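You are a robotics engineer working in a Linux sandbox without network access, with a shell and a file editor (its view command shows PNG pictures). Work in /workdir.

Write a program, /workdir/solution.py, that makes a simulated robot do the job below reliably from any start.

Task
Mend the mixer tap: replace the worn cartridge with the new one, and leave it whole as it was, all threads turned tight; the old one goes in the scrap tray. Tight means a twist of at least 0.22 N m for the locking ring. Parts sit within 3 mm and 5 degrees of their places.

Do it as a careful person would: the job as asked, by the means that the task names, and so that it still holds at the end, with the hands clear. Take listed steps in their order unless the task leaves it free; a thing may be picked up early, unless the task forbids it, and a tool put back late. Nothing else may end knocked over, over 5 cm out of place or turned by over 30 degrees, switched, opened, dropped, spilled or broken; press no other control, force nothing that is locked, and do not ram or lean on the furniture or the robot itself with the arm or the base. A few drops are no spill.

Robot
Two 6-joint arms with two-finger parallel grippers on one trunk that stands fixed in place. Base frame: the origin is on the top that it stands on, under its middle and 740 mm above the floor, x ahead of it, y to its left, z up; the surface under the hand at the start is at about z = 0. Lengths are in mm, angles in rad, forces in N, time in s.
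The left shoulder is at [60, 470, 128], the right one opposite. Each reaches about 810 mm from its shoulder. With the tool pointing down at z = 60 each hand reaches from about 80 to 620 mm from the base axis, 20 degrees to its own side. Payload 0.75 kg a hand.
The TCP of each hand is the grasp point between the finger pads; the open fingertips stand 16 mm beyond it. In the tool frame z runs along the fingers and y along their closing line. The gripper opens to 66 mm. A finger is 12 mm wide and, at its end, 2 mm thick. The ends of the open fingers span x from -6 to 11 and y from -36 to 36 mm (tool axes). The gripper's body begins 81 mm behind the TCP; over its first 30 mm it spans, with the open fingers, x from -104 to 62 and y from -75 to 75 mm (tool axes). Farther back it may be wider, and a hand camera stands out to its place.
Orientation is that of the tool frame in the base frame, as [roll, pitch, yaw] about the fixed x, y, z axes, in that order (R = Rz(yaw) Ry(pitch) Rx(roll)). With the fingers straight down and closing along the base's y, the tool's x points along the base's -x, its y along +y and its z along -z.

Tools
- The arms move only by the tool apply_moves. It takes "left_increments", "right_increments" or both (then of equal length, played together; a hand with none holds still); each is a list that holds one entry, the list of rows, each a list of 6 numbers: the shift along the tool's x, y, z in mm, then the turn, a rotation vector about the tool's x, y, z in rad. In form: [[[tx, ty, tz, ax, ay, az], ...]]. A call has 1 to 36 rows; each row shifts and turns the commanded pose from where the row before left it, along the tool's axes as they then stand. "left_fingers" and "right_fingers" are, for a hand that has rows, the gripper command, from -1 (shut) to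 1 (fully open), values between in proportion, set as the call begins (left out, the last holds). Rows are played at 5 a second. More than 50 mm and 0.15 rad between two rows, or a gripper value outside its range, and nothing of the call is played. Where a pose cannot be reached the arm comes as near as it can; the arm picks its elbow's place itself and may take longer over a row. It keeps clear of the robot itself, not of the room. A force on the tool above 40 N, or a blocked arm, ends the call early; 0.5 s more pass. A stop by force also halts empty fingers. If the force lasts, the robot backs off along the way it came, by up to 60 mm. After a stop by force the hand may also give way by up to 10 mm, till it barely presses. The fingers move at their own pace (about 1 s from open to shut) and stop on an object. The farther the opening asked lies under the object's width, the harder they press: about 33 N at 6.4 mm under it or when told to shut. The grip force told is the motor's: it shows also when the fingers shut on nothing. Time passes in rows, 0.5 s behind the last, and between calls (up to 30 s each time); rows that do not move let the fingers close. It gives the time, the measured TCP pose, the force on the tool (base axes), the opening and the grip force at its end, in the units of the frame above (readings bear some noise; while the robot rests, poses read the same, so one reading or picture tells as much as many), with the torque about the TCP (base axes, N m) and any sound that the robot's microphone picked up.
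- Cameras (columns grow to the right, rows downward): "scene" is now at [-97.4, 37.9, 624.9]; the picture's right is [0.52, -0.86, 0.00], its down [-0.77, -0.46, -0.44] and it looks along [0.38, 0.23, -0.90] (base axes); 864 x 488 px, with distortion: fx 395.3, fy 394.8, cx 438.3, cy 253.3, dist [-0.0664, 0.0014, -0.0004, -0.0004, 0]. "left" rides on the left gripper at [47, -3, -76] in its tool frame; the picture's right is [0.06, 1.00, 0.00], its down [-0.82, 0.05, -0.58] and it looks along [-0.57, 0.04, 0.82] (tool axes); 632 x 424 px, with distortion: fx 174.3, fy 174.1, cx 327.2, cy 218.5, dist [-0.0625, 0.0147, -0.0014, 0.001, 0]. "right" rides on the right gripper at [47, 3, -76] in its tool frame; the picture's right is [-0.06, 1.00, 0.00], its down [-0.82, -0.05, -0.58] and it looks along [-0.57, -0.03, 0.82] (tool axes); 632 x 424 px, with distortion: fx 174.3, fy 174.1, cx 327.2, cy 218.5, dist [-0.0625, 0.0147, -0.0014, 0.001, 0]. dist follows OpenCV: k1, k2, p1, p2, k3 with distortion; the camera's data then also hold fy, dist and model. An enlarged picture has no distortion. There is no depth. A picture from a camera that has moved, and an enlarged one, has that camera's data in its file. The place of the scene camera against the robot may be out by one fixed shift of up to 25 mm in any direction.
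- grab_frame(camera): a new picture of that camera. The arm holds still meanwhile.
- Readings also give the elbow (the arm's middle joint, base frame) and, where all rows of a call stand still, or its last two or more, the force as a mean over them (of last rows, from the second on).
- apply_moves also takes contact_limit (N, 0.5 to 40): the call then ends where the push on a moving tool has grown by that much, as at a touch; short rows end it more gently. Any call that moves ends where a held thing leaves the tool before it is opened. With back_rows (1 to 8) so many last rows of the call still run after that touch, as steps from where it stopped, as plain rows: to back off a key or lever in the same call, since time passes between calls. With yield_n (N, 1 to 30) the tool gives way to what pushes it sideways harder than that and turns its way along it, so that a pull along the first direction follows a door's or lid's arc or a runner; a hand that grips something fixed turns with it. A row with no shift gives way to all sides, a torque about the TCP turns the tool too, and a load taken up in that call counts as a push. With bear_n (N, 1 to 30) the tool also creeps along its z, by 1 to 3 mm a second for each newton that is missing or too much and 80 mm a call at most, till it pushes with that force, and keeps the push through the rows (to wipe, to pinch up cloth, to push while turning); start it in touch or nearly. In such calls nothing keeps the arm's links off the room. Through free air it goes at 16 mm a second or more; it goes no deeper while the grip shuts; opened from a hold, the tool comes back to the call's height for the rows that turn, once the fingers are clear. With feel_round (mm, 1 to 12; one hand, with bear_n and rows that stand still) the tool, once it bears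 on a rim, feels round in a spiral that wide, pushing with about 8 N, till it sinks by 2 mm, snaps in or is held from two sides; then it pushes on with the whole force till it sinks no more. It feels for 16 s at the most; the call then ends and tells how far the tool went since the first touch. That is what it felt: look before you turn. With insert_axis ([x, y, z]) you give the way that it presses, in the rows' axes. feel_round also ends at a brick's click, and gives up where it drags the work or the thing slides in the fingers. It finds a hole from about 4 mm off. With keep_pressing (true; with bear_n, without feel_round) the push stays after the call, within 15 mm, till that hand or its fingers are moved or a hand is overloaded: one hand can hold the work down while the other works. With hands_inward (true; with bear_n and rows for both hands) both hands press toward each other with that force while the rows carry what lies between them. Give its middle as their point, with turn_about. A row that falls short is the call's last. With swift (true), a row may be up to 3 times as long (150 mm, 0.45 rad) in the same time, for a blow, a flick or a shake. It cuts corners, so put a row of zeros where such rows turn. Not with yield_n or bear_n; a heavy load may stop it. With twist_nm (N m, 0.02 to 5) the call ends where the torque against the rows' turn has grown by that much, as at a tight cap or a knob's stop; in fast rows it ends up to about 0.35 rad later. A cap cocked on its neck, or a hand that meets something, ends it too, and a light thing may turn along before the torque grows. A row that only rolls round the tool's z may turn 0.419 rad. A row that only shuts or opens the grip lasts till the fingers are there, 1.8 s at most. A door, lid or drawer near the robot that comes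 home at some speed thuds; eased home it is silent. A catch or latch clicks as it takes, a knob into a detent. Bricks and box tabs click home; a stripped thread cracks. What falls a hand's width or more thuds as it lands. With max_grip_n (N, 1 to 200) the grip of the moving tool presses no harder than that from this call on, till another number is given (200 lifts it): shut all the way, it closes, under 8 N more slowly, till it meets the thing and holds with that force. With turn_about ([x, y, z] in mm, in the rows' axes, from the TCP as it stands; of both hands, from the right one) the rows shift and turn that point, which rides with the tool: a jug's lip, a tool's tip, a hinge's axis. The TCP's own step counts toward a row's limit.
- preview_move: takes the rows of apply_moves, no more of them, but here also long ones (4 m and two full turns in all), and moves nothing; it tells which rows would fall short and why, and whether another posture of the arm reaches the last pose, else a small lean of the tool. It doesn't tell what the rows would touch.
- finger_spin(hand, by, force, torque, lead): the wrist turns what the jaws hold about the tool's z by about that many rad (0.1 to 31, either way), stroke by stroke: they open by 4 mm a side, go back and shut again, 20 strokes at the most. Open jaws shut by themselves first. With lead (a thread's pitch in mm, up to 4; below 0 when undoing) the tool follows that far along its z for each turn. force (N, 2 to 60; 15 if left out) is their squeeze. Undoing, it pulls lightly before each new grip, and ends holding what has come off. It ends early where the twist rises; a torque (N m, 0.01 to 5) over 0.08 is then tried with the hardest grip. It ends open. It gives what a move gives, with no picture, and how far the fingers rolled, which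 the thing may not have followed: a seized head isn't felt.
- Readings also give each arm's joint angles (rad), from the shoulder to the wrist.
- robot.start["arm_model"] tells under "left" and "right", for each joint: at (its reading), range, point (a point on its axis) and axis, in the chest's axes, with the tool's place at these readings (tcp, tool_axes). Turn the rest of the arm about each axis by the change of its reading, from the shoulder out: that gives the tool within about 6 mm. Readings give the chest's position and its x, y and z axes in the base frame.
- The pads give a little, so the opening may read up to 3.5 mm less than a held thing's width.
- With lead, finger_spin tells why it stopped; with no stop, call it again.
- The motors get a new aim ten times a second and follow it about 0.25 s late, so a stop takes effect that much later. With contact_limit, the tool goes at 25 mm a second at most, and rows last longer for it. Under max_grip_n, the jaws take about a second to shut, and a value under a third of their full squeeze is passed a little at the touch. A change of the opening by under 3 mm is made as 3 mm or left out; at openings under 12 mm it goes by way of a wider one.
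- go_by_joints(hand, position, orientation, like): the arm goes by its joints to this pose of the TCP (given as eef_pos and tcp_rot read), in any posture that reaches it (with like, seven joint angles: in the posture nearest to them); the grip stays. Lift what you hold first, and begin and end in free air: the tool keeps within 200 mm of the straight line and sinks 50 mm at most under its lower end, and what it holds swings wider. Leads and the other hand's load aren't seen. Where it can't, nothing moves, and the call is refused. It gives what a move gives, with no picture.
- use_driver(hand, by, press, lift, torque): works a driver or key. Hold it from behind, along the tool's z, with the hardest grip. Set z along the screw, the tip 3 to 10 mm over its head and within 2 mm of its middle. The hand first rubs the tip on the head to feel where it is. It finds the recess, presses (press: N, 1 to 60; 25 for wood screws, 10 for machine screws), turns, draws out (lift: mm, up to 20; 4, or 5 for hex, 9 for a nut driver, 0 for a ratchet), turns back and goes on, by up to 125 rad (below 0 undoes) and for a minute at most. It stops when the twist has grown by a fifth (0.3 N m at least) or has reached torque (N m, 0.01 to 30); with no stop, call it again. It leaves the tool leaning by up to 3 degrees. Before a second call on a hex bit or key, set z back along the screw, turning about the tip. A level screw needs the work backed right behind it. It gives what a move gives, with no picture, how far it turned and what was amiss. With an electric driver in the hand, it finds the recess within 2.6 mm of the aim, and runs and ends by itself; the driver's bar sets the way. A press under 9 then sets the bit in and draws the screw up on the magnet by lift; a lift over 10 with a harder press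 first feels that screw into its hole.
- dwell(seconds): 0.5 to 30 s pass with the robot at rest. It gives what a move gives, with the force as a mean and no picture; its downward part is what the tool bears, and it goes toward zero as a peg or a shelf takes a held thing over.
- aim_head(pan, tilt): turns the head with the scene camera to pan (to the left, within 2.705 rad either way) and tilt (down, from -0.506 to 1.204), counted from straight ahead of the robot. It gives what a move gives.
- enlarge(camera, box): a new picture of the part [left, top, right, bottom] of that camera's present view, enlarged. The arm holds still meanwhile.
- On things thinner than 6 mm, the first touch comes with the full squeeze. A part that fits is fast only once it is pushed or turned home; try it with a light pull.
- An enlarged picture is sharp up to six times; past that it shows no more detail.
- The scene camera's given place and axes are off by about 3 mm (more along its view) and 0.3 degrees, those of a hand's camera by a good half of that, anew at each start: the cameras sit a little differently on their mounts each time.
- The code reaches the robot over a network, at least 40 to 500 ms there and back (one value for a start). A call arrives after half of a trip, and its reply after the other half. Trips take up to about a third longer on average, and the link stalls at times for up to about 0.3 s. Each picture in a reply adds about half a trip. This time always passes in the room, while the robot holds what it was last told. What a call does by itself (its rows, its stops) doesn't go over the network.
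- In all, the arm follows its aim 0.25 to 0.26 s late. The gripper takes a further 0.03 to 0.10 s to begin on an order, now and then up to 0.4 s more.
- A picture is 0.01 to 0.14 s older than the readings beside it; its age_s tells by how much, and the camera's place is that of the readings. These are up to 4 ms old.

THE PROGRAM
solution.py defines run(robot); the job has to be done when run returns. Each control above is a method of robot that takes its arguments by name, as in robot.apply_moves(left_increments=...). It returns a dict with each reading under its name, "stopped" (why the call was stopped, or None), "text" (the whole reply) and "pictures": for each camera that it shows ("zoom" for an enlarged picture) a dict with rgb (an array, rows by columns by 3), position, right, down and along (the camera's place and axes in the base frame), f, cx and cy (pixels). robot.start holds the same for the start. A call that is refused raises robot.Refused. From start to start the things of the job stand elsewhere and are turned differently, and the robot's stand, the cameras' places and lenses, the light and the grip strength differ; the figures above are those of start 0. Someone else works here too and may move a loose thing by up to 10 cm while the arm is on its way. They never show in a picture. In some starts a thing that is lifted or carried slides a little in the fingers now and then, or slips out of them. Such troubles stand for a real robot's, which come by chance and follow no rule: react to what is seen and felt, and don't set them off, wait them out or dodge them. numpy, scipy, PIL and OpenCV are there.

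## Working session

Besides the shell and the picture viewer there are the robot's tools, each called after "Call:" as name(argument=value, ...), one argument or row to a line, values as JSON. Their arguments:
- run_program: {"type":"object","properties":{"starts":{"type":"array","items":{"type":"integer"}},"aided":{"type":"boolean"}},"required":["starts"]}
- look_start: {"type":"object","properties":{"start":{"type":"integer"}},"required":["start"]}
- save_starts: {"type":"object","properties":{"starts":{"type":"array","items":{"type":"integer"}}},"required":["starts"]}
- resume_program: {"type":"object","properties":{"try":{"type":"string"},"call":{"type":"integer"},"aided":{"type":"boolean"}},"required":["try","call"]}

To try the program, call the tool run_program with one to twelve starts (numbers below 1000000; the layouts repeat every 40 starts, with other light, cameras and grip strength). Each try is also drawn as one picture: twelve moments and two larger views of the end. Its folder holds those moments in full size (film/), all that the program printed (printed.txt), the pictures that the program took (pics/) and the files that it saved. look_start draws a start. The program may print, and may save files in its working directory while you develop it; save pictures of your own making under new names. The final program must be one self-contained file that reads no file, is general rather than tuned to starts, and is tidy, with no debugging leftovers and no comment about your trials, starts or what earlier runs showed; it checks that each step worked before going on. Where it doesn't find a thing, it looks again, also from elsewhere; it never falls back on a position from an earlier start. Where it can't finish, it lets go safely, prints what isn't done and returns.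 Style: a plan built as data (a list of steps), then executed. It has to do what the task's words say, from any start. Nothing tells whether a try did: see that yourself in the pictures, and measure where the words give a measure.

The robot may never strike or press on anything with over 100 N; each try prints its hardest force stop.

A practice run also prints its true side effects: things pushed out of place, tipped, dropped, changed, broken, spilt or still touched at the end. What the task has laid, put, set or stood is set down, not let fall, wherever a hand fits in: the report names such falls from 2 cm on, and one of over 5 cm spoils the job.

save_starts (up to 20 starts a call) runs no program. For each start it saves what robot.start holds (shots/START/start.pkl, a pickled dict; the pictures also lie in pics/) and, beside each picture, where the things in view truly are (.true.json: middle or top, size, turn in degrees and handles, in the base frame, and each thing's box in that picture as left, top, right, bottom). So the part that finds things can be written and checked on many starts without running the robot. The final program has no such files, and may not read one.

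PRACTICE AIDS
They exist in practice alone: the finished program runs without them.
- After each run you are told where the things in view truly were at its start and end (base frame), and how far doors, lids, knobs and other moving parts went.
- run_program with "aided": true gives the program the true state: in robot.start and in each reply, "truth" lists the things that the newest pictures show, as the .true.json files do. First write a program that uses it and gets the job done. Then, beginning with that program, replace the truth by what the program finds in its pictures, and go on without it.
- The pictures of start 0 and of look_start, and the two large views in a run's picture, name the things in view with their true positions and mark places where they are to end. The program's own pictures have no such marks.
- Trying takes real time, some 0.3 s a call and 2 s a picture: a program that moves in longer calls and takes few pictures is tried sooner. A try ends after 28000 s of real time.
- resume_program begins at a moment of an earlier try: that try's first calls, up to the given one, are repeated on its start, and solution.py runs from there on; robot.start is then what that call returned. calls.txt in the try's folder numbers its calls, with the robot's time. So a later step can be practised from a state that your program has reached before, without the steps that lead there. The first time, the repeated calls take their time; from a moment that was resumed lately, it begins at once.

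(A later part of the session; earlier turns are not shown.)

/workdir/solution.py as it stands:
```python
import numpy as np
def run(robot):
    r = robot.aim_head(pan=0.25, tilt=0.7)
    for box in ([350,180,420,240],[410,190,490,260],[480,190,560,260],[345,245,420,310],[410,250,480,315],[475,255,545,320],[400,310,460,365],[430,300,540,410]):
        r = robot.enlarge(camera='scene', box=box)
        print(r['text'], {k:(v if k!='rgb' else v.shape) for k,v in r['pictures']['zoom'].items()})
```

```bash
cd /workdir; cat > montage.py <<'EOF'
import sys, cv2, numpy as np
def montage(files, out, cols=2, scale=1.0, label=True):
    ims=[]
    for f in files:
        im=cv2.imread(f) if isinstance(f,str) else f
        if scale!=1: im=cv2.resize(im,None,fx=scale,fy=scale,interpolation=cv2.INTER_AREA if scale<1 else cv2.INTER_CUBIC)
        if label and isinstance(f,str): cv2.putText(im,f[-38:],(4,14),cv2.FONT_HERSHEY_SIMPLEX,0.45,(0,255,255),1)
        ims.append(im)
    H=max(i.shape[0] for i in ims); W=max(i.shape[1] for i in ims)
    rows=(len(ims)+cols-1)//cols
    M=np.zeros((rows*H,cols*W,3),np.uint8)
    for k,im in enumerate(ims):
        r,c=divmod(k,cols); M[r*H:r*H+im.shape[0],c*W:c*W+im.shape[1]]=im
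    cv2.imwrite(out,M)
if __name__=='__main__':
    montage(sys.argv[4:], sys.argv[1], int(sys.argv[2]), float(sys.argv[3]))
EOF
mkdir -p v; python3 montage.py v/a.png 2 1 runs/003_start0/pics/00[2-5]_zoom.png; python3 montage.py v/b.png 2 1 runs/003_start0/pics/00[6-9]_zoom.png; python3 montage.py v/c.png 3 0.7 shots/{1,2,4,8,10,12,14,15,19}/pics/000_scene.png
```

```text
(no output)
```

View /workdir/v/a.png

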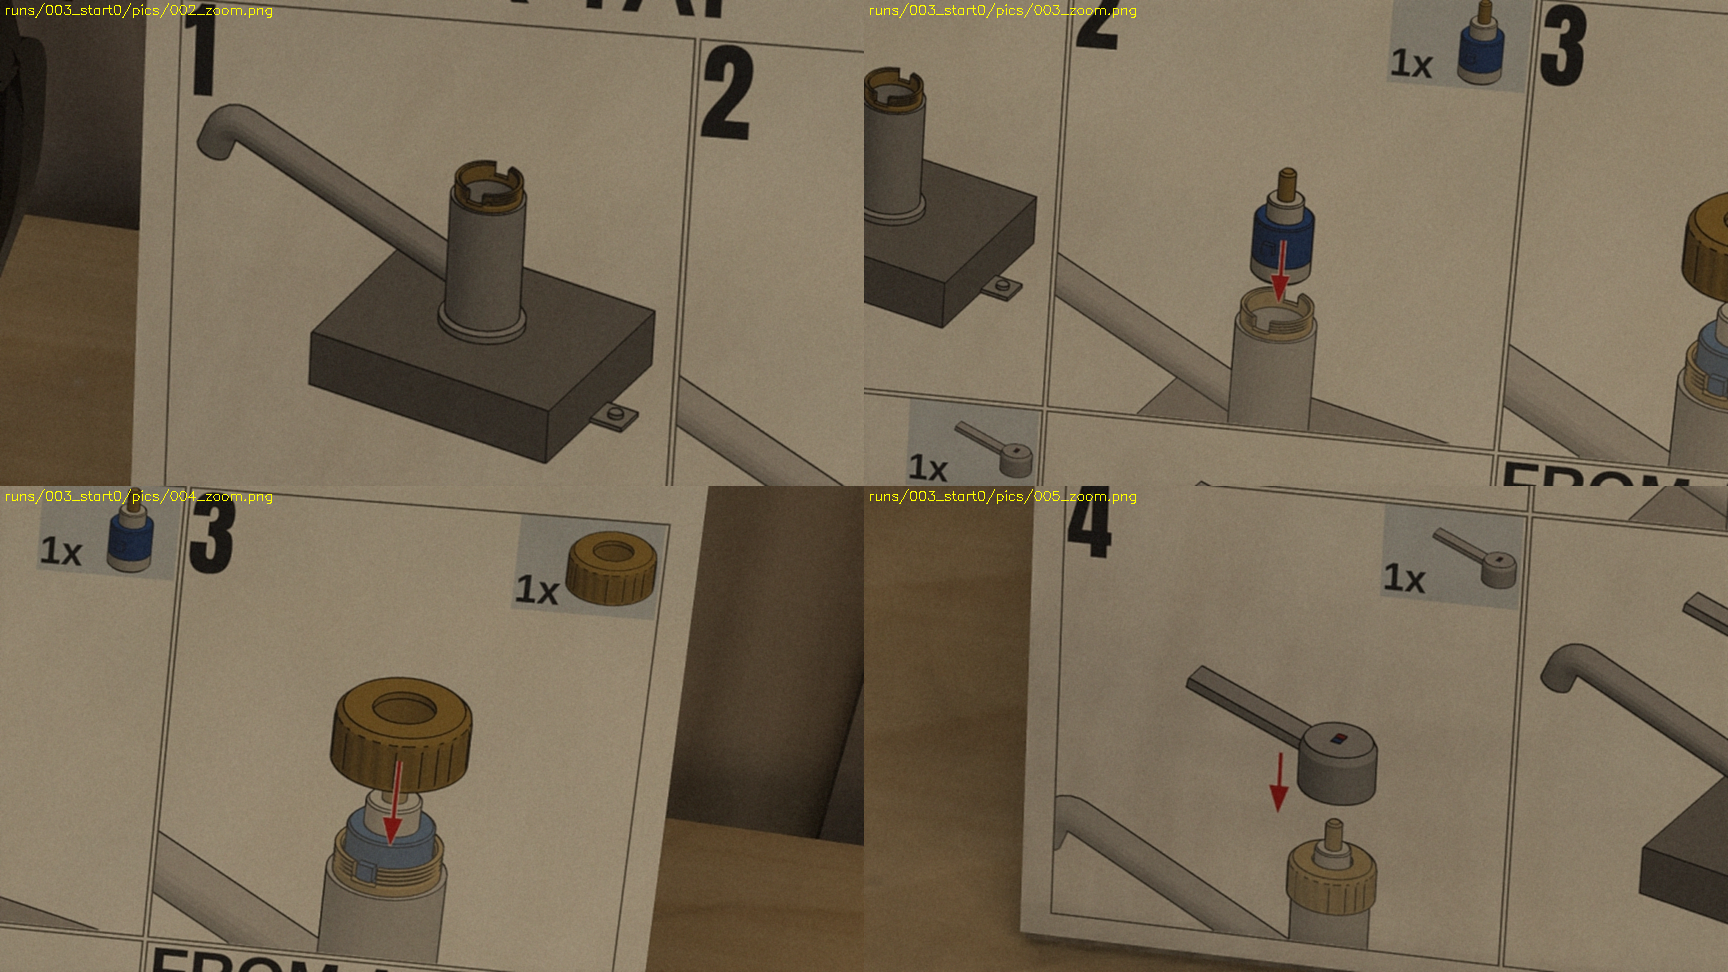

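View /workdir/v/b.png

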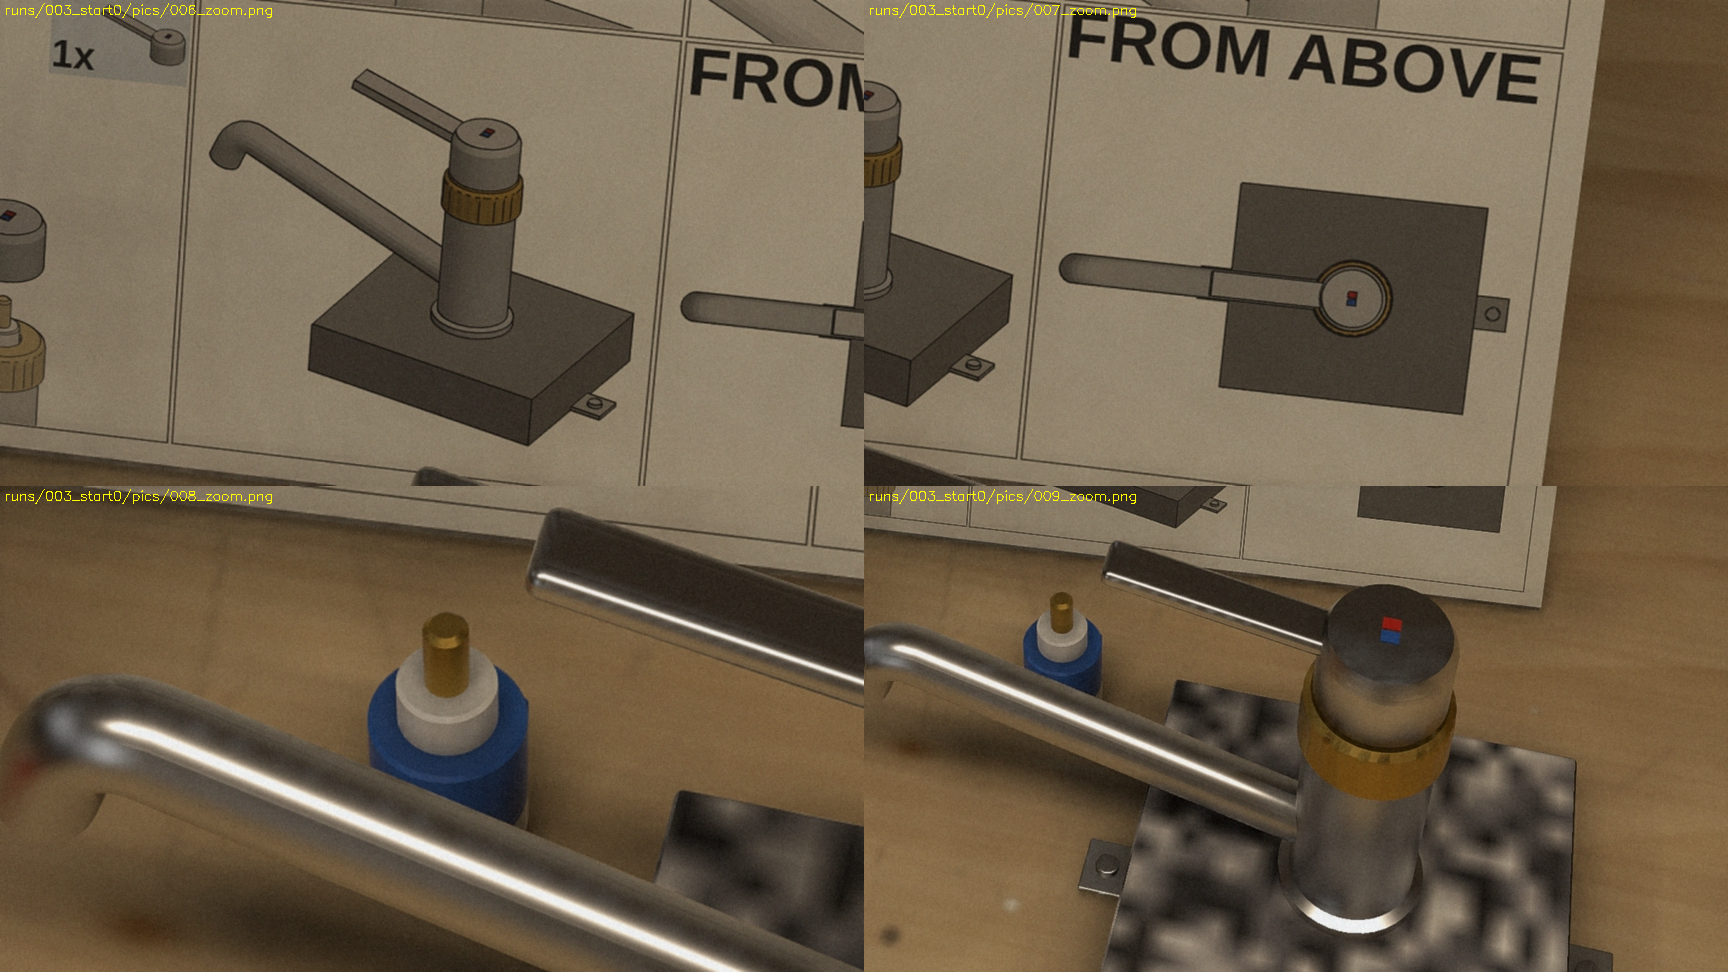

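View /workdir/v/c.png

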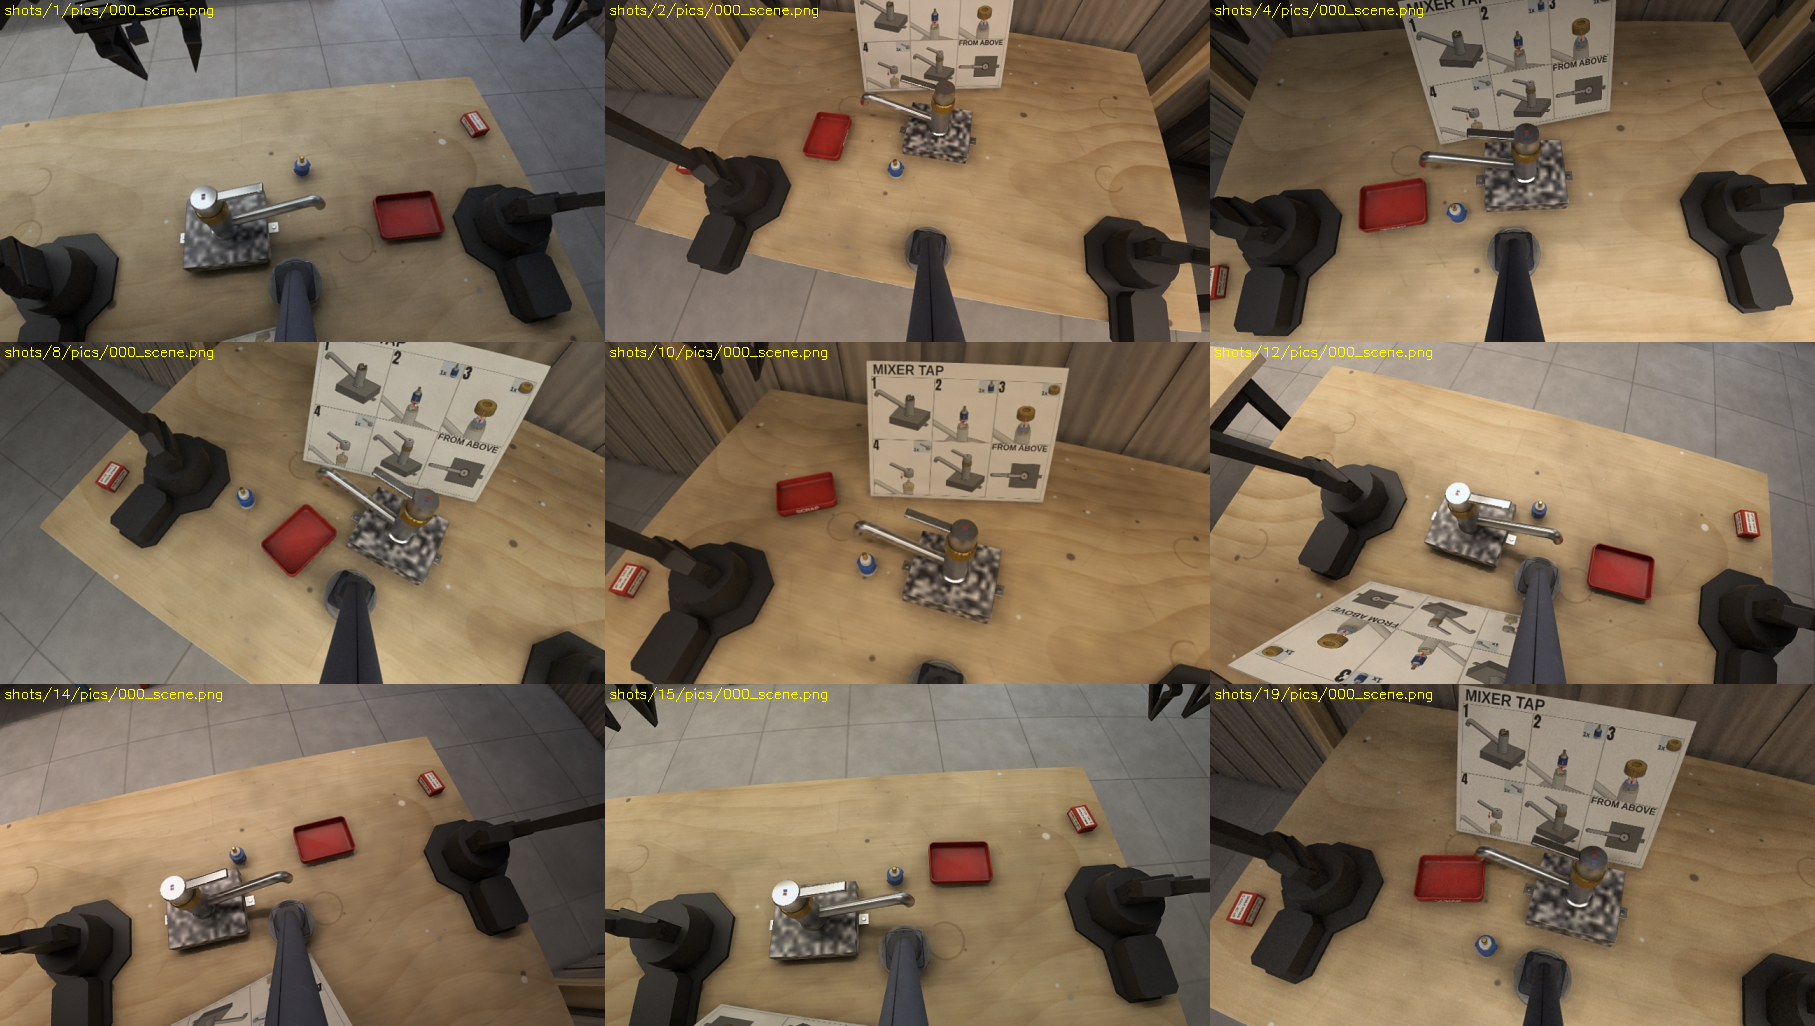

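```bash
cd /workdir; cat > base.py <<'EOF'
import numpy as np, cv2, pickle, time
from scipy.spatial.transform import Rotation as Rot
np.set_printoptions(precision=2, suppress=True, linewidth=160)
def rpy(a): return Rot.from_euler('xyz', a).as_matrix()
def down(yaw):
    c,s=np.cos(yaw),np.sin(yaw)
    return np.array([[c,s,0],[s,-c,0],[0,0,-1.0]])
class Arm:
    def __init__(s, robot, side):
        s.r=robot; s.side=side; s.take(robot.start); s.cp=s.p.copy(); s.cR=s.R.copy()
    def take(s, r):
        s.last=r; s.p=np.array(r[s.side+'_eef_pos'],float); s.R=rpy(r[s.side+'_tcp_rot'])
        s.F=np.array(r[s.side+'_force']); s.T=np.array(r[s.side+'_torque']); s.w=r[s.side+'_gripper_width']; s.q=np.array(r[s.side+'_joint angles'])
    def rows(s, p, R, step=30, turn=0.12, hold=0):
        d=np.array(p,float)-s.cp; w=Rot.from_matrix(s.cR.T@R).as_rotvec()
        n=max(1,int(np.ceil(max(np.linalg.norm(d)/step,np.linalg.norm(w)/turn))))
        out=[]; Rk=s.cR.copy()
        for k in range(n):
            out.append([float(x) for x in (*(Rk.T@d/n), *(w/n))]); Rk=Rk@Rot.from_rotvec(w/n).as_matrix()
        return out+[[0.0]*6]*hold
    def go(s,p,R=None,step=30,turn=0.12,hold=0,fingers=None,tag='',**kw):
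        R=s.cR if R is None else R
        rows=s.rows(p,R,step,turn,hold)
        if fingers is not None: kw[s.side+'_fingers']=fingers
        for k in range(0,len(rows),36):
            t=time.time()
            r=s.r.apply_moves(**{s.side+'_increments':[rows[k:k+36]]},**kw)
            s.take(r)
        s.cp=np.array(p,float); s.cR=R
        s.show(tag)
        return r
    def show(s,tag=''):
        r=s.last
        print(tag,'t',r['clock'],'cmd',s.cp,'err',s.p-s.cp,'rot',np.degrees(Rot.from_matrix(s.R@s.cR.T).as_rotvec()),'F',s.F,'T',s.T,'w',s.w,r[s.side+'_gripper_force'],'stop',r['stopped'],list(r.get('pictures',{})))
def truth(r):
    return {t['name']:t for t in r.get('truth',[])}
EOF
cat > exp.py <<'EOF'
def run(robot):
    T=truth(robot.start); c=np.array(T['locking ring']['centre'])
    a=Arm(robot,'left')
    r=a.go(a.cp,hold=2,tag='still'); print(r['text'])
    r=a.go(a.cp,hold=2,tag='still')
    R=down(np.pi/2)
    r=a.go([c[0],c[1],300],R,tag='above'); print(r['text'])
    for k in range(2): a.go(a.cp,hold=2,tag='still')
    robot.grab_frame(camera='left')
    robot.enlarge(camera='left',box=[200,30,440,200])
    r=a.go([c[0],c[1],240],R,tag='lower')
    robot.grab_frame(camera='left')
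    robot.enlarge(camera='left',box=[200,30,440,200])
    for k in range(8): a.go(a.cp+[1,0,0],tag='x+1')
    for k in range(8): a.go(a.cp+[-1,0,0],tag='x-1')
    for k in range(8): a.go(a.cp+[0,1,0],tag='y+1')
    for k in range(8): a.go(a.cp+[0,-1,0],tag='y-1')
    for k in range(8): a.go(a.cp+[0,0,1],tag='z+1')
    for k in range(8): a.go(a.cp+[0,0,-1],tag='z-1')
    print(robot.preview_move(left_increments=[[[0,0,-200,0,0,0]]]))
EOF
cat base.py exp.py > solution.py
```

```text
(no output)
```

Call:
run_program(
  starts=[1],
  aided=true,
)

```text
start 1: the program ran to its end; ended at 59 s after 59 calls; force stops 0; side effects: none; picture: runs/004_start1/film.png
truly, at the start (base frame, mm): new cartridge middle [260.0, -45.0, 34.0], turned 21.0 degrees; locking ring middle [130.0, 130.0, 141.0], turned 90.0 degrees; tap lever middle [130.0, 92.0, 177.0], turned 90.0 degrees; tray top [115.0, -262.0, 4.0], turned 89.0 degrees; shelf stud box middle [340.0, -520.0, 14.0], turned 8.0 degrees; scrap tray middle [115.0, -262.0, 13.0], turned 89.0 degrees
truly, at the end (base frame, mm): new cartridge middle [260.0, -45.0, 34.0], turned 21.0 degrees; locking ring middle [130.0, 130.0, 141.0], turned 90.0 degrees; tap lever middle [130.0, 92.0, 177.0], turned 90.0 degrees; tray top [115.0, -262.0, 4.0], turned 89.0 degrees; shelf stud box middle [340.0, -520.0, 14.0], turned 8.0 degrees; leaflet middle [-181.0, 175.0, 133.0], turned 97.0 degrees; scrap tray middle [115.0, -262.0, 13.0], turned 89.0 degrees
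] T [-0.14 -0.03  0.  ] w 66.0 0.1 stop None []
z-1 t 52.1 cmd [130. 130. 246.] err [-0.5  2.1  2.5] rot [-0.29 -0.21  0.01] F [-1.5  7.6 -2.2] T [ 0.05  0.02 -0.04] w 66.0 0.1 stop None []
z-1 t 53.0 cmd [130. 130. 245.] err [-0.2  1.2  3.4] rot [-0.52 -0.21  0.01] F [-0.4  2.   3.3] T [0.29 0.05 0.01] w 66.0 0.1 stop None []
z-1 t 54.2 cmd [130. 130. 244.] err [-0.1  0.6  4.2] rot [-0.63 -0.21  0.01] F [ 1.3 -2.   6. ] T [ 0.3   0.02 -0.05] w 66.0 0.1 stop None []
z-1 t 55.2 cmd [130. 130. 243.] err [-0.2  0.7  4.9] rot [-0.63 -0.21  0.01] F [ 0.5 -1.1  5. ] T [0.29 0.06 0.01] w 66.0 0.1 stop None []
z-1 t 56.1 cmd [130. 130. 242.] err [-0.2  0.5  4. ] rot [-0.63 -0.21  0.01] F [ 1.7 -3.2  8.1] T [ 0.3   0.03 -0.04] w 66.0 0.2 stop None []
z-1 t 57.1 cmd [130. 130. 241.] err [-0.2  0.5  4.2] rot [-0.63 -0.21  0.01] F [ 0.6 -4.2  7.7] T [ 0.32  0.03 -0.05] w 66.0 0.2 stop None []
z-1 t 58.0 cmd [130. 130. 240.] err [-0.3  0.1  4. ] rot [-0.63 -0.21  0.01] F [ 1.2 -4.8  5.8] T [ 0.31  0.03 -0.02] w 66.0 0.1 stop None []
{'stopped': None, 'text': 'left hand would fall short: row 1 (row 1: joint 5 at its end (1 is at the shoulder); short by 48.0 mm and 0.0 rad; no clear posture reaches the last pose from here; it does with the tool turned by [-0.367, -0.367, 0.0] rad about the base axes)', 'left hand would fall short': 'row 1 (row 1: joint 5 at its end (1 is at the shoulder); short by 48.0 mm and 0.0 rad; no clear posture reaches the last pose from here; it does with the tool turned by [-0.367, -0.367, 0.0] rad about the base axes)', 'truth': [{'name': 'new cartridge', 'centre': [260.0, -45.0, 34.0], 'size': [35.0, 41.0, 68.0], 'yaw': 21.0, 'tilt': 0, 'foot_top_z': [0.0, 68.0]}, {'name': 'locking ring', 'centre': [130.0, 130.0, 141.0], 'size': [52.0, 52.0, 24.0], 'yaw': 90.0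, 'tilt': 0, 'foot_top_z': [129.0, 153.0]}, {'name': 'tap lever', 'centre': [130.0, 92.0, 177.0], 'size': [121.0, 45.0, 45.0], 'yaw': 90.0, 'tilt': 0, 'foot_top_z': [155.0, 200.0]}, {'name': 'tray', 'top': [115.0, -262.0, 4.0], 'size': [134.0, 94.0], 'yaw': 89.0}, {'name': 'shelf stud box', 'centre': [340.0, -520.0, 14.0], 'size': [65.0, 42.0, 28.0], 'yaw': 8.0, 'tilt': 0, 'foot_top_z': [0.0, 28.0]}, {'name': 'leaflet', 'centre': [-181.0, 175.0, 133.0], 'size': [420.0, 193.0, 265.0], 'yaw': 97.0, 'tilt': 0, 'foot_top_z': [0.0, 265.0]}, {'name': 'scrap tray', 'centre': [115.0, -262.0, 13.0], 'size': [140.0, 100.0, 25.0], 'yaw': 89.0, 'tilt': 0, 'foot_top_z': [0.0, 25.0]}], 'pictures': {}}
```

```bash
cd /workdir; d=$(ls -d runs/* | tail -1); cat $d/printed.txt; ls $d/pics | head -30
```

```text
still t 1.4 cmd [253.6 141.7 350.1] err [-0.5 -0.2  0.1] rot [-0.11  0.23 -0.11] F [-1.2  1.4 -1.9] T [-0.04 -0.1   0.06] w 66.0 0.1 stop None []
clock: 1.4
left_eef_pos: [253.1, 141.5, 350.2]
left_tcp_rot: [3.133, -0.009, 3.138]
left_force: [-1.2, 1.4, -1.9]
left_mean force: [-1.18, 1.4, -2.02]
left_torque: [-0.04, -0.1, 0.06]
left_gripper_width: 66.0
left_gripper_force: 0.1
left_joint angles: [1.038, 0.201, 0.0, 0.885, 0.003, 2.068, 1.037]
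left_elbow: [120.0, 368.0, 410.1]
right_eef_pos: [300.4, -469.8, 326.6]
right_tcp_rot: [-3.14, -0.007, 3.142]
right_force: [-0.4, -0.9, -1.4]
right_mean force: [-0.55, -0.7, -1.56]
right_torque: [0.04, -0.26, 0.01]
right_gripper_width: 66.0
right_gripper_force: 0.0
right_joint angles: [0.002, -0.337, 0.0, 1.583, -0.002, 1.902, 0.0]
right_elbow: [17.0, -470.0, 431.0]
left joints allow a turn about the tool's z of: [4.014, -1.92]
chest position: [0.0, -0.1, 128.1]
chest axes: [[1.0, 0.0, 0.0], [0.0, 1.0, 0.0], [0.0, 0.0, 1.0]]
head pan, tilt: [-0.138, 1.072]
still t 2.7 cmd [253.6 141.7 350.1] err [-0.4 -0.2  0.1] rot [-0.11  0.23 -0.11] F [-0.6  1.6 -0.8] T [-0.03 -0.11  0.05] w 66.0 0.0 stop None []
above t 6.5 cmd [130. 130. 300.] err [ 2.2 -2.7 -4.9] rot [ 0.92 -0.03  0.47] F [  3.4 -14.7   9.5] T [ 0.29 -0.03  0.08] w 66.0 0.0 stop None []
clock: 6.5
left_eef_pos: [132.2, 127.3, 295.1]
left_tcp_rot: [3.141, -0.016, 1.579]
left_force: [3.4, -14.7, 9.5]
left_torque: [0.29, -0.03, 0.08]
left_gripper_width: 66.0
left_gripper_force: 0.0
left_joint angles: [1.365, 0.005, 0.0, 1.34, -0.003, 1.812, -0.199]
left_elbow: [72.1, 409.9, 428.0]
right_eef_pos: [300.3, -469.8, 326.6]
right_tcp_rot: [-3.14, -0.007, 3.142]
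right_force: [-1.0, -1.6, -0.1]
right_torque: [0.03, -0.17, 0.0]
right_gripper_width: 66.0
right_gripper_force: 0.1
right_joint angles: [0.002, -0.337, 0.0, 1.583, -0.002, 1.902, 0.0]
right_elbow: [17.0, -470.0, 431.0]
left joints allow a turn about the tool's z of: [2.793, -3.142]
chest position: [0.0, -0.1, 128.1]
chest axes: [[1.0, 0.0, 0.0], [0.0, 1.0, 0.0], [0.0, 0.0, 1.0]]
head pan, tilt: [-0.138, 1.072]
still t 7.8 cmd [130. 130. 300.] err [ 1.9 -2.5 -5.1] rot [ 0.92 -0.03  0.41] F [  3.4 -13.4   8.2] T [ 0.29 -0.05  0.07] w 66.0 0.1 stop None []
still t 9.2 cmd [130. 130. 300.] err [ 1.8 -2.3 -5.2] rot [ 0.92 -0.03  0.41] F [  3.5 -12.    7.6] T [ 0.33 -0.02  0.05] w 66.0 0.1 stop None []
lower t 11.0 cmd [130. 130. 240.] err [ 1.5 -1.6 -3.1] rot [ 0.92 -0.03  0.41] F [  3.6 -15.3   5.8] T [0.26 0.   0.05] w 66.0 0.0 stop None []
x+1 t 12.6 cmd [131. 130. 240.] err [ 0.5 -1.8 -4.4] rot [0.8  0.03 0.3 ] F [  2.5 -12.3   6.4] T [0.35 0.   0.05] w 66.0 0.0 stop None []
x+1 t 13.6 cmd [132. 130. 240.] err [-0.5 -1.7 -4.4] rot [0.8  0.03 0.13] F [ 2.  -9.7  3.7] T [0.32 0.03 0.04] w 66.0 0.1 stop None []
x+1 t 14.5 cmd [133. 130. 240.] err [-1.  -1.5 -4.4] rot [0.8  0.03 0.13] F [ 0.7 -8.9  3.5] T [0.3  0.01 0.05] w 66.0 0.1 stop None []
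x+1 t 15.5 cmd [134. 130. 240.] err [-1.2 -1.4 -4.4] rot [0.8  0.03 0.13] F [  0.3 -10.    3.8] T [ 0.28 -0.01  0.03] w 66.0 0.1 stop None []
x+1 t 16.5 cmd [135. 130. 240.] err [-1.5 -1.1 -4.2] rot [ 0.69 -0.03  0.07] F [-0.1 -5.   0.9] T [ 0.23 -0.02  0.06] w 66.0 0.0 stop None []
x+1 t 17.4 cmd [136. 130. 240.] err [-0.6 -0.8 -4.2] rot [ 0.69 -0.03  0.07] F [-1.  -3.7  0.4] T [ 0.16 -0.03  0.  ] w 66.0 0.1 stop None []
x+1 t 18.4 cmd [137. 130. 240.] err [-1.2 -0.9 -4. ] rot [ 0.69 -0.03  0.07] F [-0.5 -3.5 -1.4] T [ 0.15 -0.04  0.03] w 66.0 0.1 stop None []
x+1 t 19.3 cmd [138. 130. 240.] err [-0.5 -0.5 -3.7] rot [ 0.57 -0.03  0.07] F [-0.3 -1.1 -2.1] T [ 0.14 -0.05  0.02] w 66.0 0.1 stop None []
x-1 t 20.2 cmd [137. 130. 240.] err [ 0.6 -0.5 -3.6] rot [ 0.57 -0.03  0.07] F [ 0.9 -1.6 -1. ] T [ 0.05 -0.04  0.  ] w 66.0 0.1 stop None []
x-1 t 21.2 cmd [136. 130. 240.] err [ 1.1 -0.6 -3.4] rot [ 0.57 -0.03  0.01] F [ 1.2 -5.5  2.2] T [ 0.26  0.03 -0.05] w 66.0 0.1 stop None []
x-1 t 22.1 cmd [135. 130. 240.] err [ 1.5 -0.5 -3.4] rot [ 0.57 -0.03  0.01] F [ 1.9 -4.3  2. ] T [ 0.23  0.   -0.03] w 66.0 0.1 stop None []
x-1 t 23.1 cmd [134. 130. 240.] err [ 1.6 -0.8 -3.7] rot [ 0.57 -0.03  0.01] F [ 0.9 -4.2  1.4] T [ 0.25  0.01 -0.04] w 66.0 0.0 stop None []
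x-1 t 24.1 cmd [133. 130. 240.] err [ 1.3 -1.2 -3.3] rot [ 0.57 -0.03  0.01] F [ 2.2 -6.6  2.3] T [ 0.23  0.01 -0.01] w 66.0 0.1 stop None []
x-1 t 25.0 cmd [132. 130. 240.] err [ 1.4 -1.2 -3.5] rot [0.52 0.02 0.01] F [ 3.6 -7.3  4.9] T [ 0.23  0.   -0.03] w 66.0 0.0 stop None []
x-1 t 26.0 cmd [131. 130. 240.] err [ 0.9 -1.4 -3.6] rot [0.52 0.02 0.01] F [ 3.4 -9.2  4.5] T [ 0.2   0.   -0.03] w 66.0 0.1 stop None []
x-1 t 27.0 cmd [130. 130. 240.] err [ 1.3 -1.3 -3.7] rot [0.57 0.02 0.01] F [ 2.4 -8.4  2.8] T [ 0.25  0.03 -0.01] w 66.0 0.1 stop None []
y+1 t 27.9 cmd [130. 131. 240.] err [ 0.9 -2.3 -3.7] rot [0.57 0.02 0.01] F [  3.2 -11.7   6. ] T [ 0.27  0.04 -0.02] w 66.0 0.0 stop None []
y+1 t 28.9 cmd [130. 132. 240.] err [ 0.9 -2.5 -4.6] rot [0.69 0.02 0.01] F [  3.1 -13.3   6.1] T [ 0.4   0.04 -0.03] w 66.0 0.1 stop None []
y+1 t 29.9 cmd [130. 133. 240.] err [ 0.5 -2.7 -5.1] rot [ 0.8  -0.03  0.01] F [  3.4 -13.5   6.4] T [ 0.31  0.01 -0.04] w 66.0 0.0 stop None []
y+1 t 30.9 cmd [130. 134. 240.] err [ 0.4 -3.4 -4.8] rot [ 0.69 -0.03  0.01] F [  3.3 -12.8   6.7] T [ 0.16  0.01 -0.01] w 66.0 0.0 stop None []
y+1 t 31.8 cmd [130. 135. 240.] err [ 0.1 -2.7 -4.8] rot [0.8  0.03 0.01] F [  3.8 -13.7   6.5] T [ 0.28  0.   -0.03] w 66.0 0.2 stop None []
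y+1 t 32.9 cmd [130. 136. 240.] err [-0.1 -2.  -5. ] rot [0.8  0.03 0.01] F [  1.6 -13.3   5.9] T [0.32 0.04 0.  ] w 66.0 0.0 stop None []
y+1 t 33.9 cmd [130. 137. 240.] err [-0.3 -2.5 -4.8] rot [0.8  0.03 0.01] F [  2.8 -13.3   6.5] T [ 0.31  0.01 -0.03] w 66.0 0.1 stop None []
y+1 t 34.8 cmd [130. 138. 240.] err [-0.3 -2.9 -4.9] rot [0.8  0.03 0.01] F [  2.2 -13.5   7.2] T [ 0.32  0.05 -0.02] w 66.0 0.0 stop None []
y-1 t 35.9 cmd [130. 137. 240.] err [-0.6 -1.5 -4.6] rot [ 0.69 -0.03  0.01] F [ 2.4 -9.2  3.7] T [0.23 0.03 0.01] w 66.0 0.1 stop None []
y-1 t 36.8 cmd [130. 136. 240.] err [-0.6 -0.5 -4.5] rot [ 0.69 -0.03  0.01] F [ 1.1 -6.5  1.6] T [ 0.2  -0.01  0.02] w 66.0 0.1 stop None []
y-1 t 37.7 cmd [130. 135. 240.] err [-0.6  0.5 -4.4] rot [ 0.69 -0.03  0.01] F [ 0.8 -1.2 -1.9] T [ 0.14  0.   -0.01] w 66.0 0.0 stop None []
y-1 t 38.7 cmd [130. 134. 240.] err [-0.6  1.4 -4.2] rot [ 0.69 -0.03  0.01] F [-0.5  3.3 -4.4] T [ 0.05  0.03 -0.02] w 66.0 0.0 stop None []
y-1 t 39.6 cmd [130. 133. 240.] err [-0.5  2.4 -3.7] rot [ 0.52 -0.03  0.01] F [-0.9  6.6 -7.1] T [-0.11 -0.02 -0.04] w 66.0 0.1 stop None []
y-1 t 40.6 cmd [130. 132. 240.] err [-0.6  2.1 -2.3] rot [ 0.29 -0.09  0.01] F [-2.1  8.1 -7.2] T [-0.01 -0.03 -0.01] w 66.0 0.0 stop None []
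y-1 t 41.5 cmd [130. 131. 240.] err [ 0.   2.2 -0.7] rot [ 0.   -0.09  0.01] F [-2.4 11.1 -7.9] T [-0.21 -0.07 -0.01] w 66.0 0.1 stop None []
y-1 t 42.5 cmd [130. 130. 240.] err [-0.2  2.9 -0.2] rot [-0.11 -0.09  0.01] F [-1.5 11.4 -7.2] T [-0.09 -0.02 -0.02] w 66.0 0.1 stop None []
z+1 t 43.4 cmd [130. 130. 241.] err [-0.2  2.7 -0.9] rot [-0.23 -0.21  0.01] F [-1.5  9.4 -6.8] T [-0.21 -0.06 -0.04] w 66.0 0.0 stop None []
z+1 t 44.4 cmd [130. 130. 242.] err [-0.2  2.6 -0.4] rot [-0.23 -0.21  0.01] F [-1.6 11.3 -8.6] T [-0.3  -0.08 -0.03] w 66.0 0.1 stop None []
z+1 t 45.4 cmd [130. 130. 243.] err [-0.2  2.5 -0.3] rot [-0.23 -0.21  0.01] F [-1.4 11.3 -8.1] T [-0.28 -0.07 -0.04] w 66.0 0.0 stop None []
z+1 t 46.5 cmd [130. 130. 244.] err [-0.4  2.6  0. ] rot [-0.23 -0.21  0.01] F [-2.  11.5 -9. ] T [-0.29 -0.1  -0.03] w 66.0 0.1 stop None []
z+1 t 47.4 cmd [130. 130. 245.] err [-0.5  2.5 -0.8] rot [-0.23 -0.21  0.01] F [-0.9 10.2 -7.6] T [-0.33 -0.09 -0.01] w 66.0 0.1 stop None []
z+1 t 48.3 cmd [130. 130. 246.] err [-0.5  2.4 -0.7] rot [-0.23 -0.09  0.01] F [-2.7 10.2 -8.7] T [-0.32 -0.07 -0.05] w 66.0 0.0 stop None []
z+1 t 49.3 cmd [130. 130. 247.] err [-0.5  2.6 -0.5] rot [-0.23 -0.09  0.01] F [-2.4 11.9 -8.6] T [-0.28 -0.1  -0.05] w 66.0 0.1 stop None []
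z+1 t 50.2 cmd [130. 130. 248.] err [-0.6  2.4  0.2] rot [-0.23 -0.21  0.01] F [-2.7 11.4 -8.5] T [-0.27 -0.08 -0.03] w 66.0 0.1 stop None []
z-1 t 51.1 cmd [130. 130. 247.] err [-0.5  2.2  1.4] rot [-0.29 -0.21  0.01] F [-1.2  8.5 -5.8] T [-0.14 -0.03  0.  ] w 66.0 0.1 stop None []
z-1 t 52.1 cmd [130. 130. 246.] err [-0.5  2.1  2.5] rot [-0.29 -0.21  0.01] F [-1.5  7.6 -2.2] T [ 0.05  0.02 -0.04] w 66.0 0.1 stop None []
z-1 t 53.0 cmd [130. 130. 245.] err [-0.2  1.2  3.4] rot [-0.52 -0.21  0.01] F [-0.4  2.   3.3] T [0.29 0.05 0.01] w 66.0 0.1 stop None []
z-1 t 54.2 cmd [130. 130. 244.] err [-0.1  0.6  4.2] rot [-0.63 -0.21  0.01] F [ 1.3 -2.   6. ] T [ 0.3   0.02 -0.05] w 66.0 0.1 stop None []
z-1 t 55.2 cmd [130. 130. 243.] err [-0.2  0.7  4.9] rot [-0.63 -0.21  0.01] F [ 0.5 -1.1  5. ] T [0.29 0.06 0.01] w 66.0 0.1 stop None []
z-1 t 56.1 cmd [130. 130. 242.] err [-0.2  0.5  4. ] rot [-0.63 -0.21  0.01] F [ 1.7 -3.2  8.1] T [ 0.3   0.03 -0.04] w 66.0 0.2 stop None []
z-1 t 57.1 cmd [130. 130. 241.] err [-0.2  0.5  4.2] rot [-0.63 -0.21  0.01] F [ 0.6 -4.2  7.7] T [ 0.32  0.03 -0.05] w 66.0 0.2 stop None []
z-1 t 58.0 cmd [130. 130. 240.] err [-0.3  0.1  4. ] rot [-0.63 -0.21  0.01] F [ 1.2 -4.8  5.8] T [ 0.31  0.03 -0.02] w 66.0 0.1 stop None []
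{'stopped': None, 'text': 'left hand would fall short: row 1 (row 1: joint 5 at its end (1 is at the shoulder); short by 48.0 mm and 0.0 rad; no clear posture reaches the last pose from here; it does with the tool turned by [-0.367, -0.367, 0.0] rad about the base axes)', 'left hand would fall short': 'row 1 (row 1: joint 5 at its end (1 is at the shoulder); short by 48.0 mm and 0.0 rad; no clear posture reaches the last pose from here; it does with the tool turned by [-0.367, -0.367, 0.0] rad about the base axes)', 'truth': [{'name': 'new cartridge', 'centre': [260.0, -45.0, 34.0], 'size': [35.0, 41.0, 68.0], 'yaw': 21.0, 'tilt': 0, 'foot_top_z': [0.0, 68.0]}, {'name': 'locking ring', 'centre': [130.0, 130.0, 141.0], 'size': [52.0, 52.0, 24.0], 'yaw': 90.0, 'tilt': 0, 'foot_top_z': [129.0, 153.0]}, {'name': 'tap lever', 'centre': [130.0, 92.0, 177.0], 'size': [121.0, 45.0, 45.0], 'yaw': 90.0, 'tilt': 0, 'foot_top_z': [155.0, 200.0]}, {'name': 'tray', 'top': [115.0, -262.0, 4.0], 'size': [134.0, 94.0], 'yaw': 89.0}, {'name': 'shelf stud box', 'centre': [340.0, -520.0, 14.0], 'size': [65.0, 42.0, 28.0], 'yaw': 8.0, 'tilt': 0, 'foot_top_z': [0.0, 28.0]}, {'name': 'leaflet', 'centre': [-181.0, 175.0, 133.0], 'size': [420.0, 193.0, 265.0], 'yaw': 97.0, 'tilt': 0, 'foot_top_z': [0.0, 265.0]}, {'name': 'scrap tray', 'centre': [115.0, -262.0, 13.0], 'size': [140.0, 100.0, 25.0], 'yaw': 89.0, 'tilt': 0, 'foot_top_z': [0.0, 25.0]}], 'pictures': {}}
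000_left.json
000_left.png
000_right.json
000_right.png
000_scene.json
000_scene.png
007_left.json
007_left.png
008_zoom.json
008_zoom.png
010_left.json
010_left.png
011_zoom.json
011_zoom.png
```

```bash
cd /workdir; d=runs/004_start1/pics; python3 montage.py v/a.png 2 1 $d/007_left.png $d/008_zoom.png $d/010_left.png $d/011_zoom.png; cat $d/010_left.json $d/011_zoom.json
```

```text
{"position": [127.4, 172.8, 312.6], "right": [0.9977, 0.0675, 0.0003], "down": [0.0556, -0.825, 0.5624], "along": [0.0382, -0.5611, -0.8268], "f": 174.3, "cx": 327.2, "cy": 218.5, "fy": 174.1, "dist": [-0.0625, 0.0147, -0.0014, 0.001, 0], "model": "radial", "age_s": 0.016}{"position": [127.4, 172.8, 312.3], "right": [0.9977, 0.0674, 0.0004], "down": [0.0554, -0.8246, 0.5629], "along": [0.0382, -0.5617, -0.8265], "f": 402.2, "cx": 335.1, "cy": 464.0, "age_s": 0.014}
```

View /workdir/v/a.png

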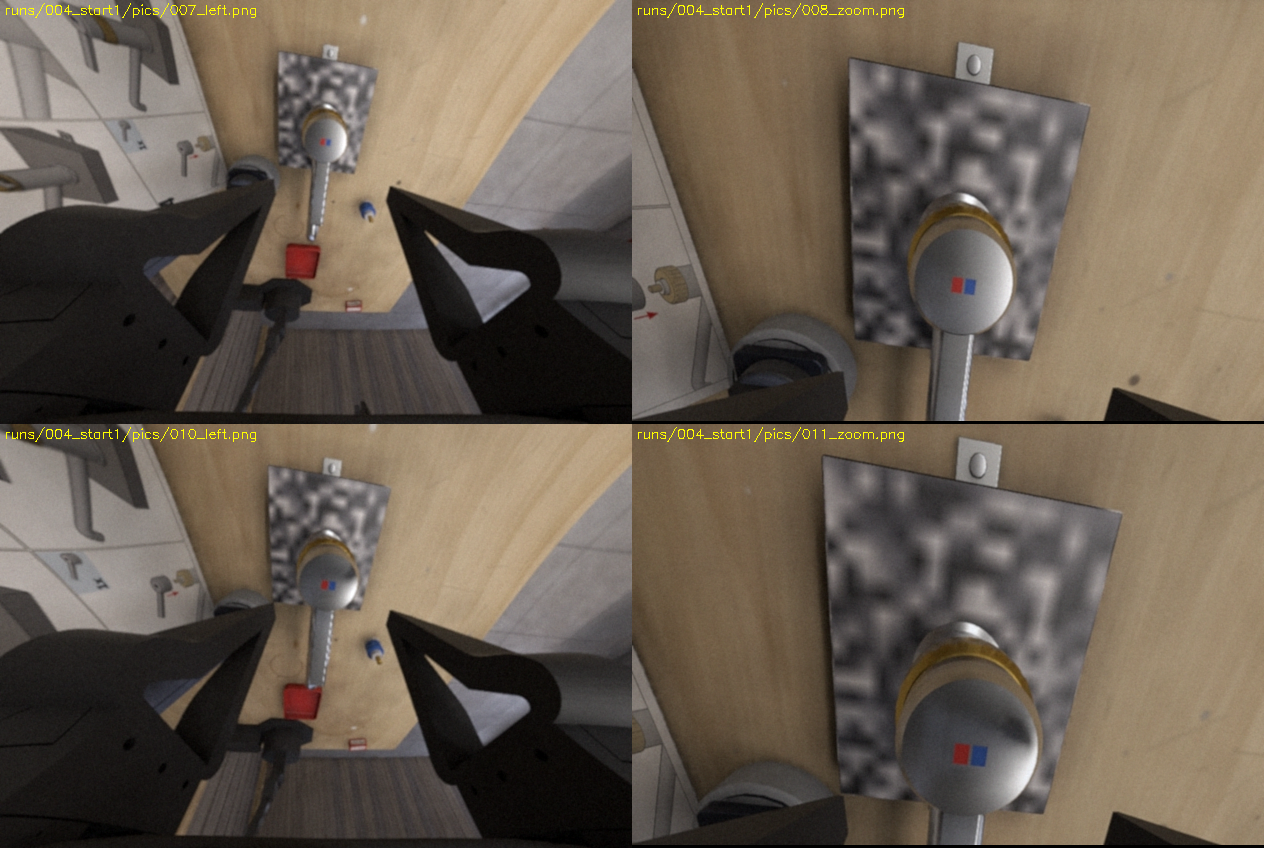

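```bash
cd /workdir; cat > exp.py <<'EOF'
def proj(pic,P):
    P=np.atleast_2d(P)-pic['position']
    x=P@pic['right']/(P@pic['along']); y=P@pic['down']/(P@pic['along'])
    if 'dist' in pic:
        k1,k2,p1,p2,k3=pic['dist']; r2=x*x+y*y; g=1+k1*r2+k2*r2*r2
        x,y=x*g+2*p1*x*y+p2*(r2+2*x*x), y*g+p1*(r2+2*y*y)+2*p2*x*y
    return np.c_[pic['cx']+pic['f']*x,pic['cy']+pic.get('fy',pic['f'])*y]
def zoomat(robot,cam,pic,P,hw,hh):
    u,v=proj(pic,P)[0]
    return robot.enlarge(camera=cam,box=[int(u-hw),int(v-hh),int(u+hw),int(v+hh)])
def run(robot):
    T=truth(robot.start); c=np.array(T['locking ring']['centre']); n=np.array(T['new cartridge']['centre'])
    a=Arm(robot,'left')
    pic=robot.start['pictures']['scene']
    zoomat(robot,'scene',pic,c-[0,0,60],130,74)
    zoomat(robot,'scene',pic,n,60,34)
    for k,(dx,dy,z,yaw) in enumerate([(0,0,300,90),(0,0,300,180),(0,0,300,0),(0,0,240,0),(0,0,240,45),(0,0,240,90),(0,0,240,135),(0,0,240,180),(0,0,240,225),(0,0,240,90),(20,0,240,90),(0,0,240,90),(0,20,240,90),(0,0,240,90),(0,-20,240,90),(0,0,240,90)]):
        a.go([c[0]+dx,c[1]+dy,z],down(np.radians(yaw)),hold=2)
        r=robot.enlarge(camera='left',box=[200,20,450,190])
        pickle.dump((a.last,r['pictures']['zoom']),open(f'obs{k:02d}.pkl','wb'))
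    # side views of the tap
    R=Rot.from_euler('x',-50,degrees=True).as_matrix()@down(-np.pi/2)
    a.go([c[0]+100,c[1]+100,260],down(np.pi/2))
    a.go([n[0],n[1]+20,150],down(np.radians(110)),hold=2)
    p=robot.grab_frame(camera='left')['pictures']['left']
    zoomat(robot,'left',p,n,60,40)
    a.go([n[0],n[1]+40,90],down(np.radians(110)),hold=2)
    p=robot.grab_frame(camera='left')['pictures']['left']
    zoomat(robot,'left',p,n,75,50)
EOF
cat base.py exp.py > solution.py
```

```text
(no output)
```

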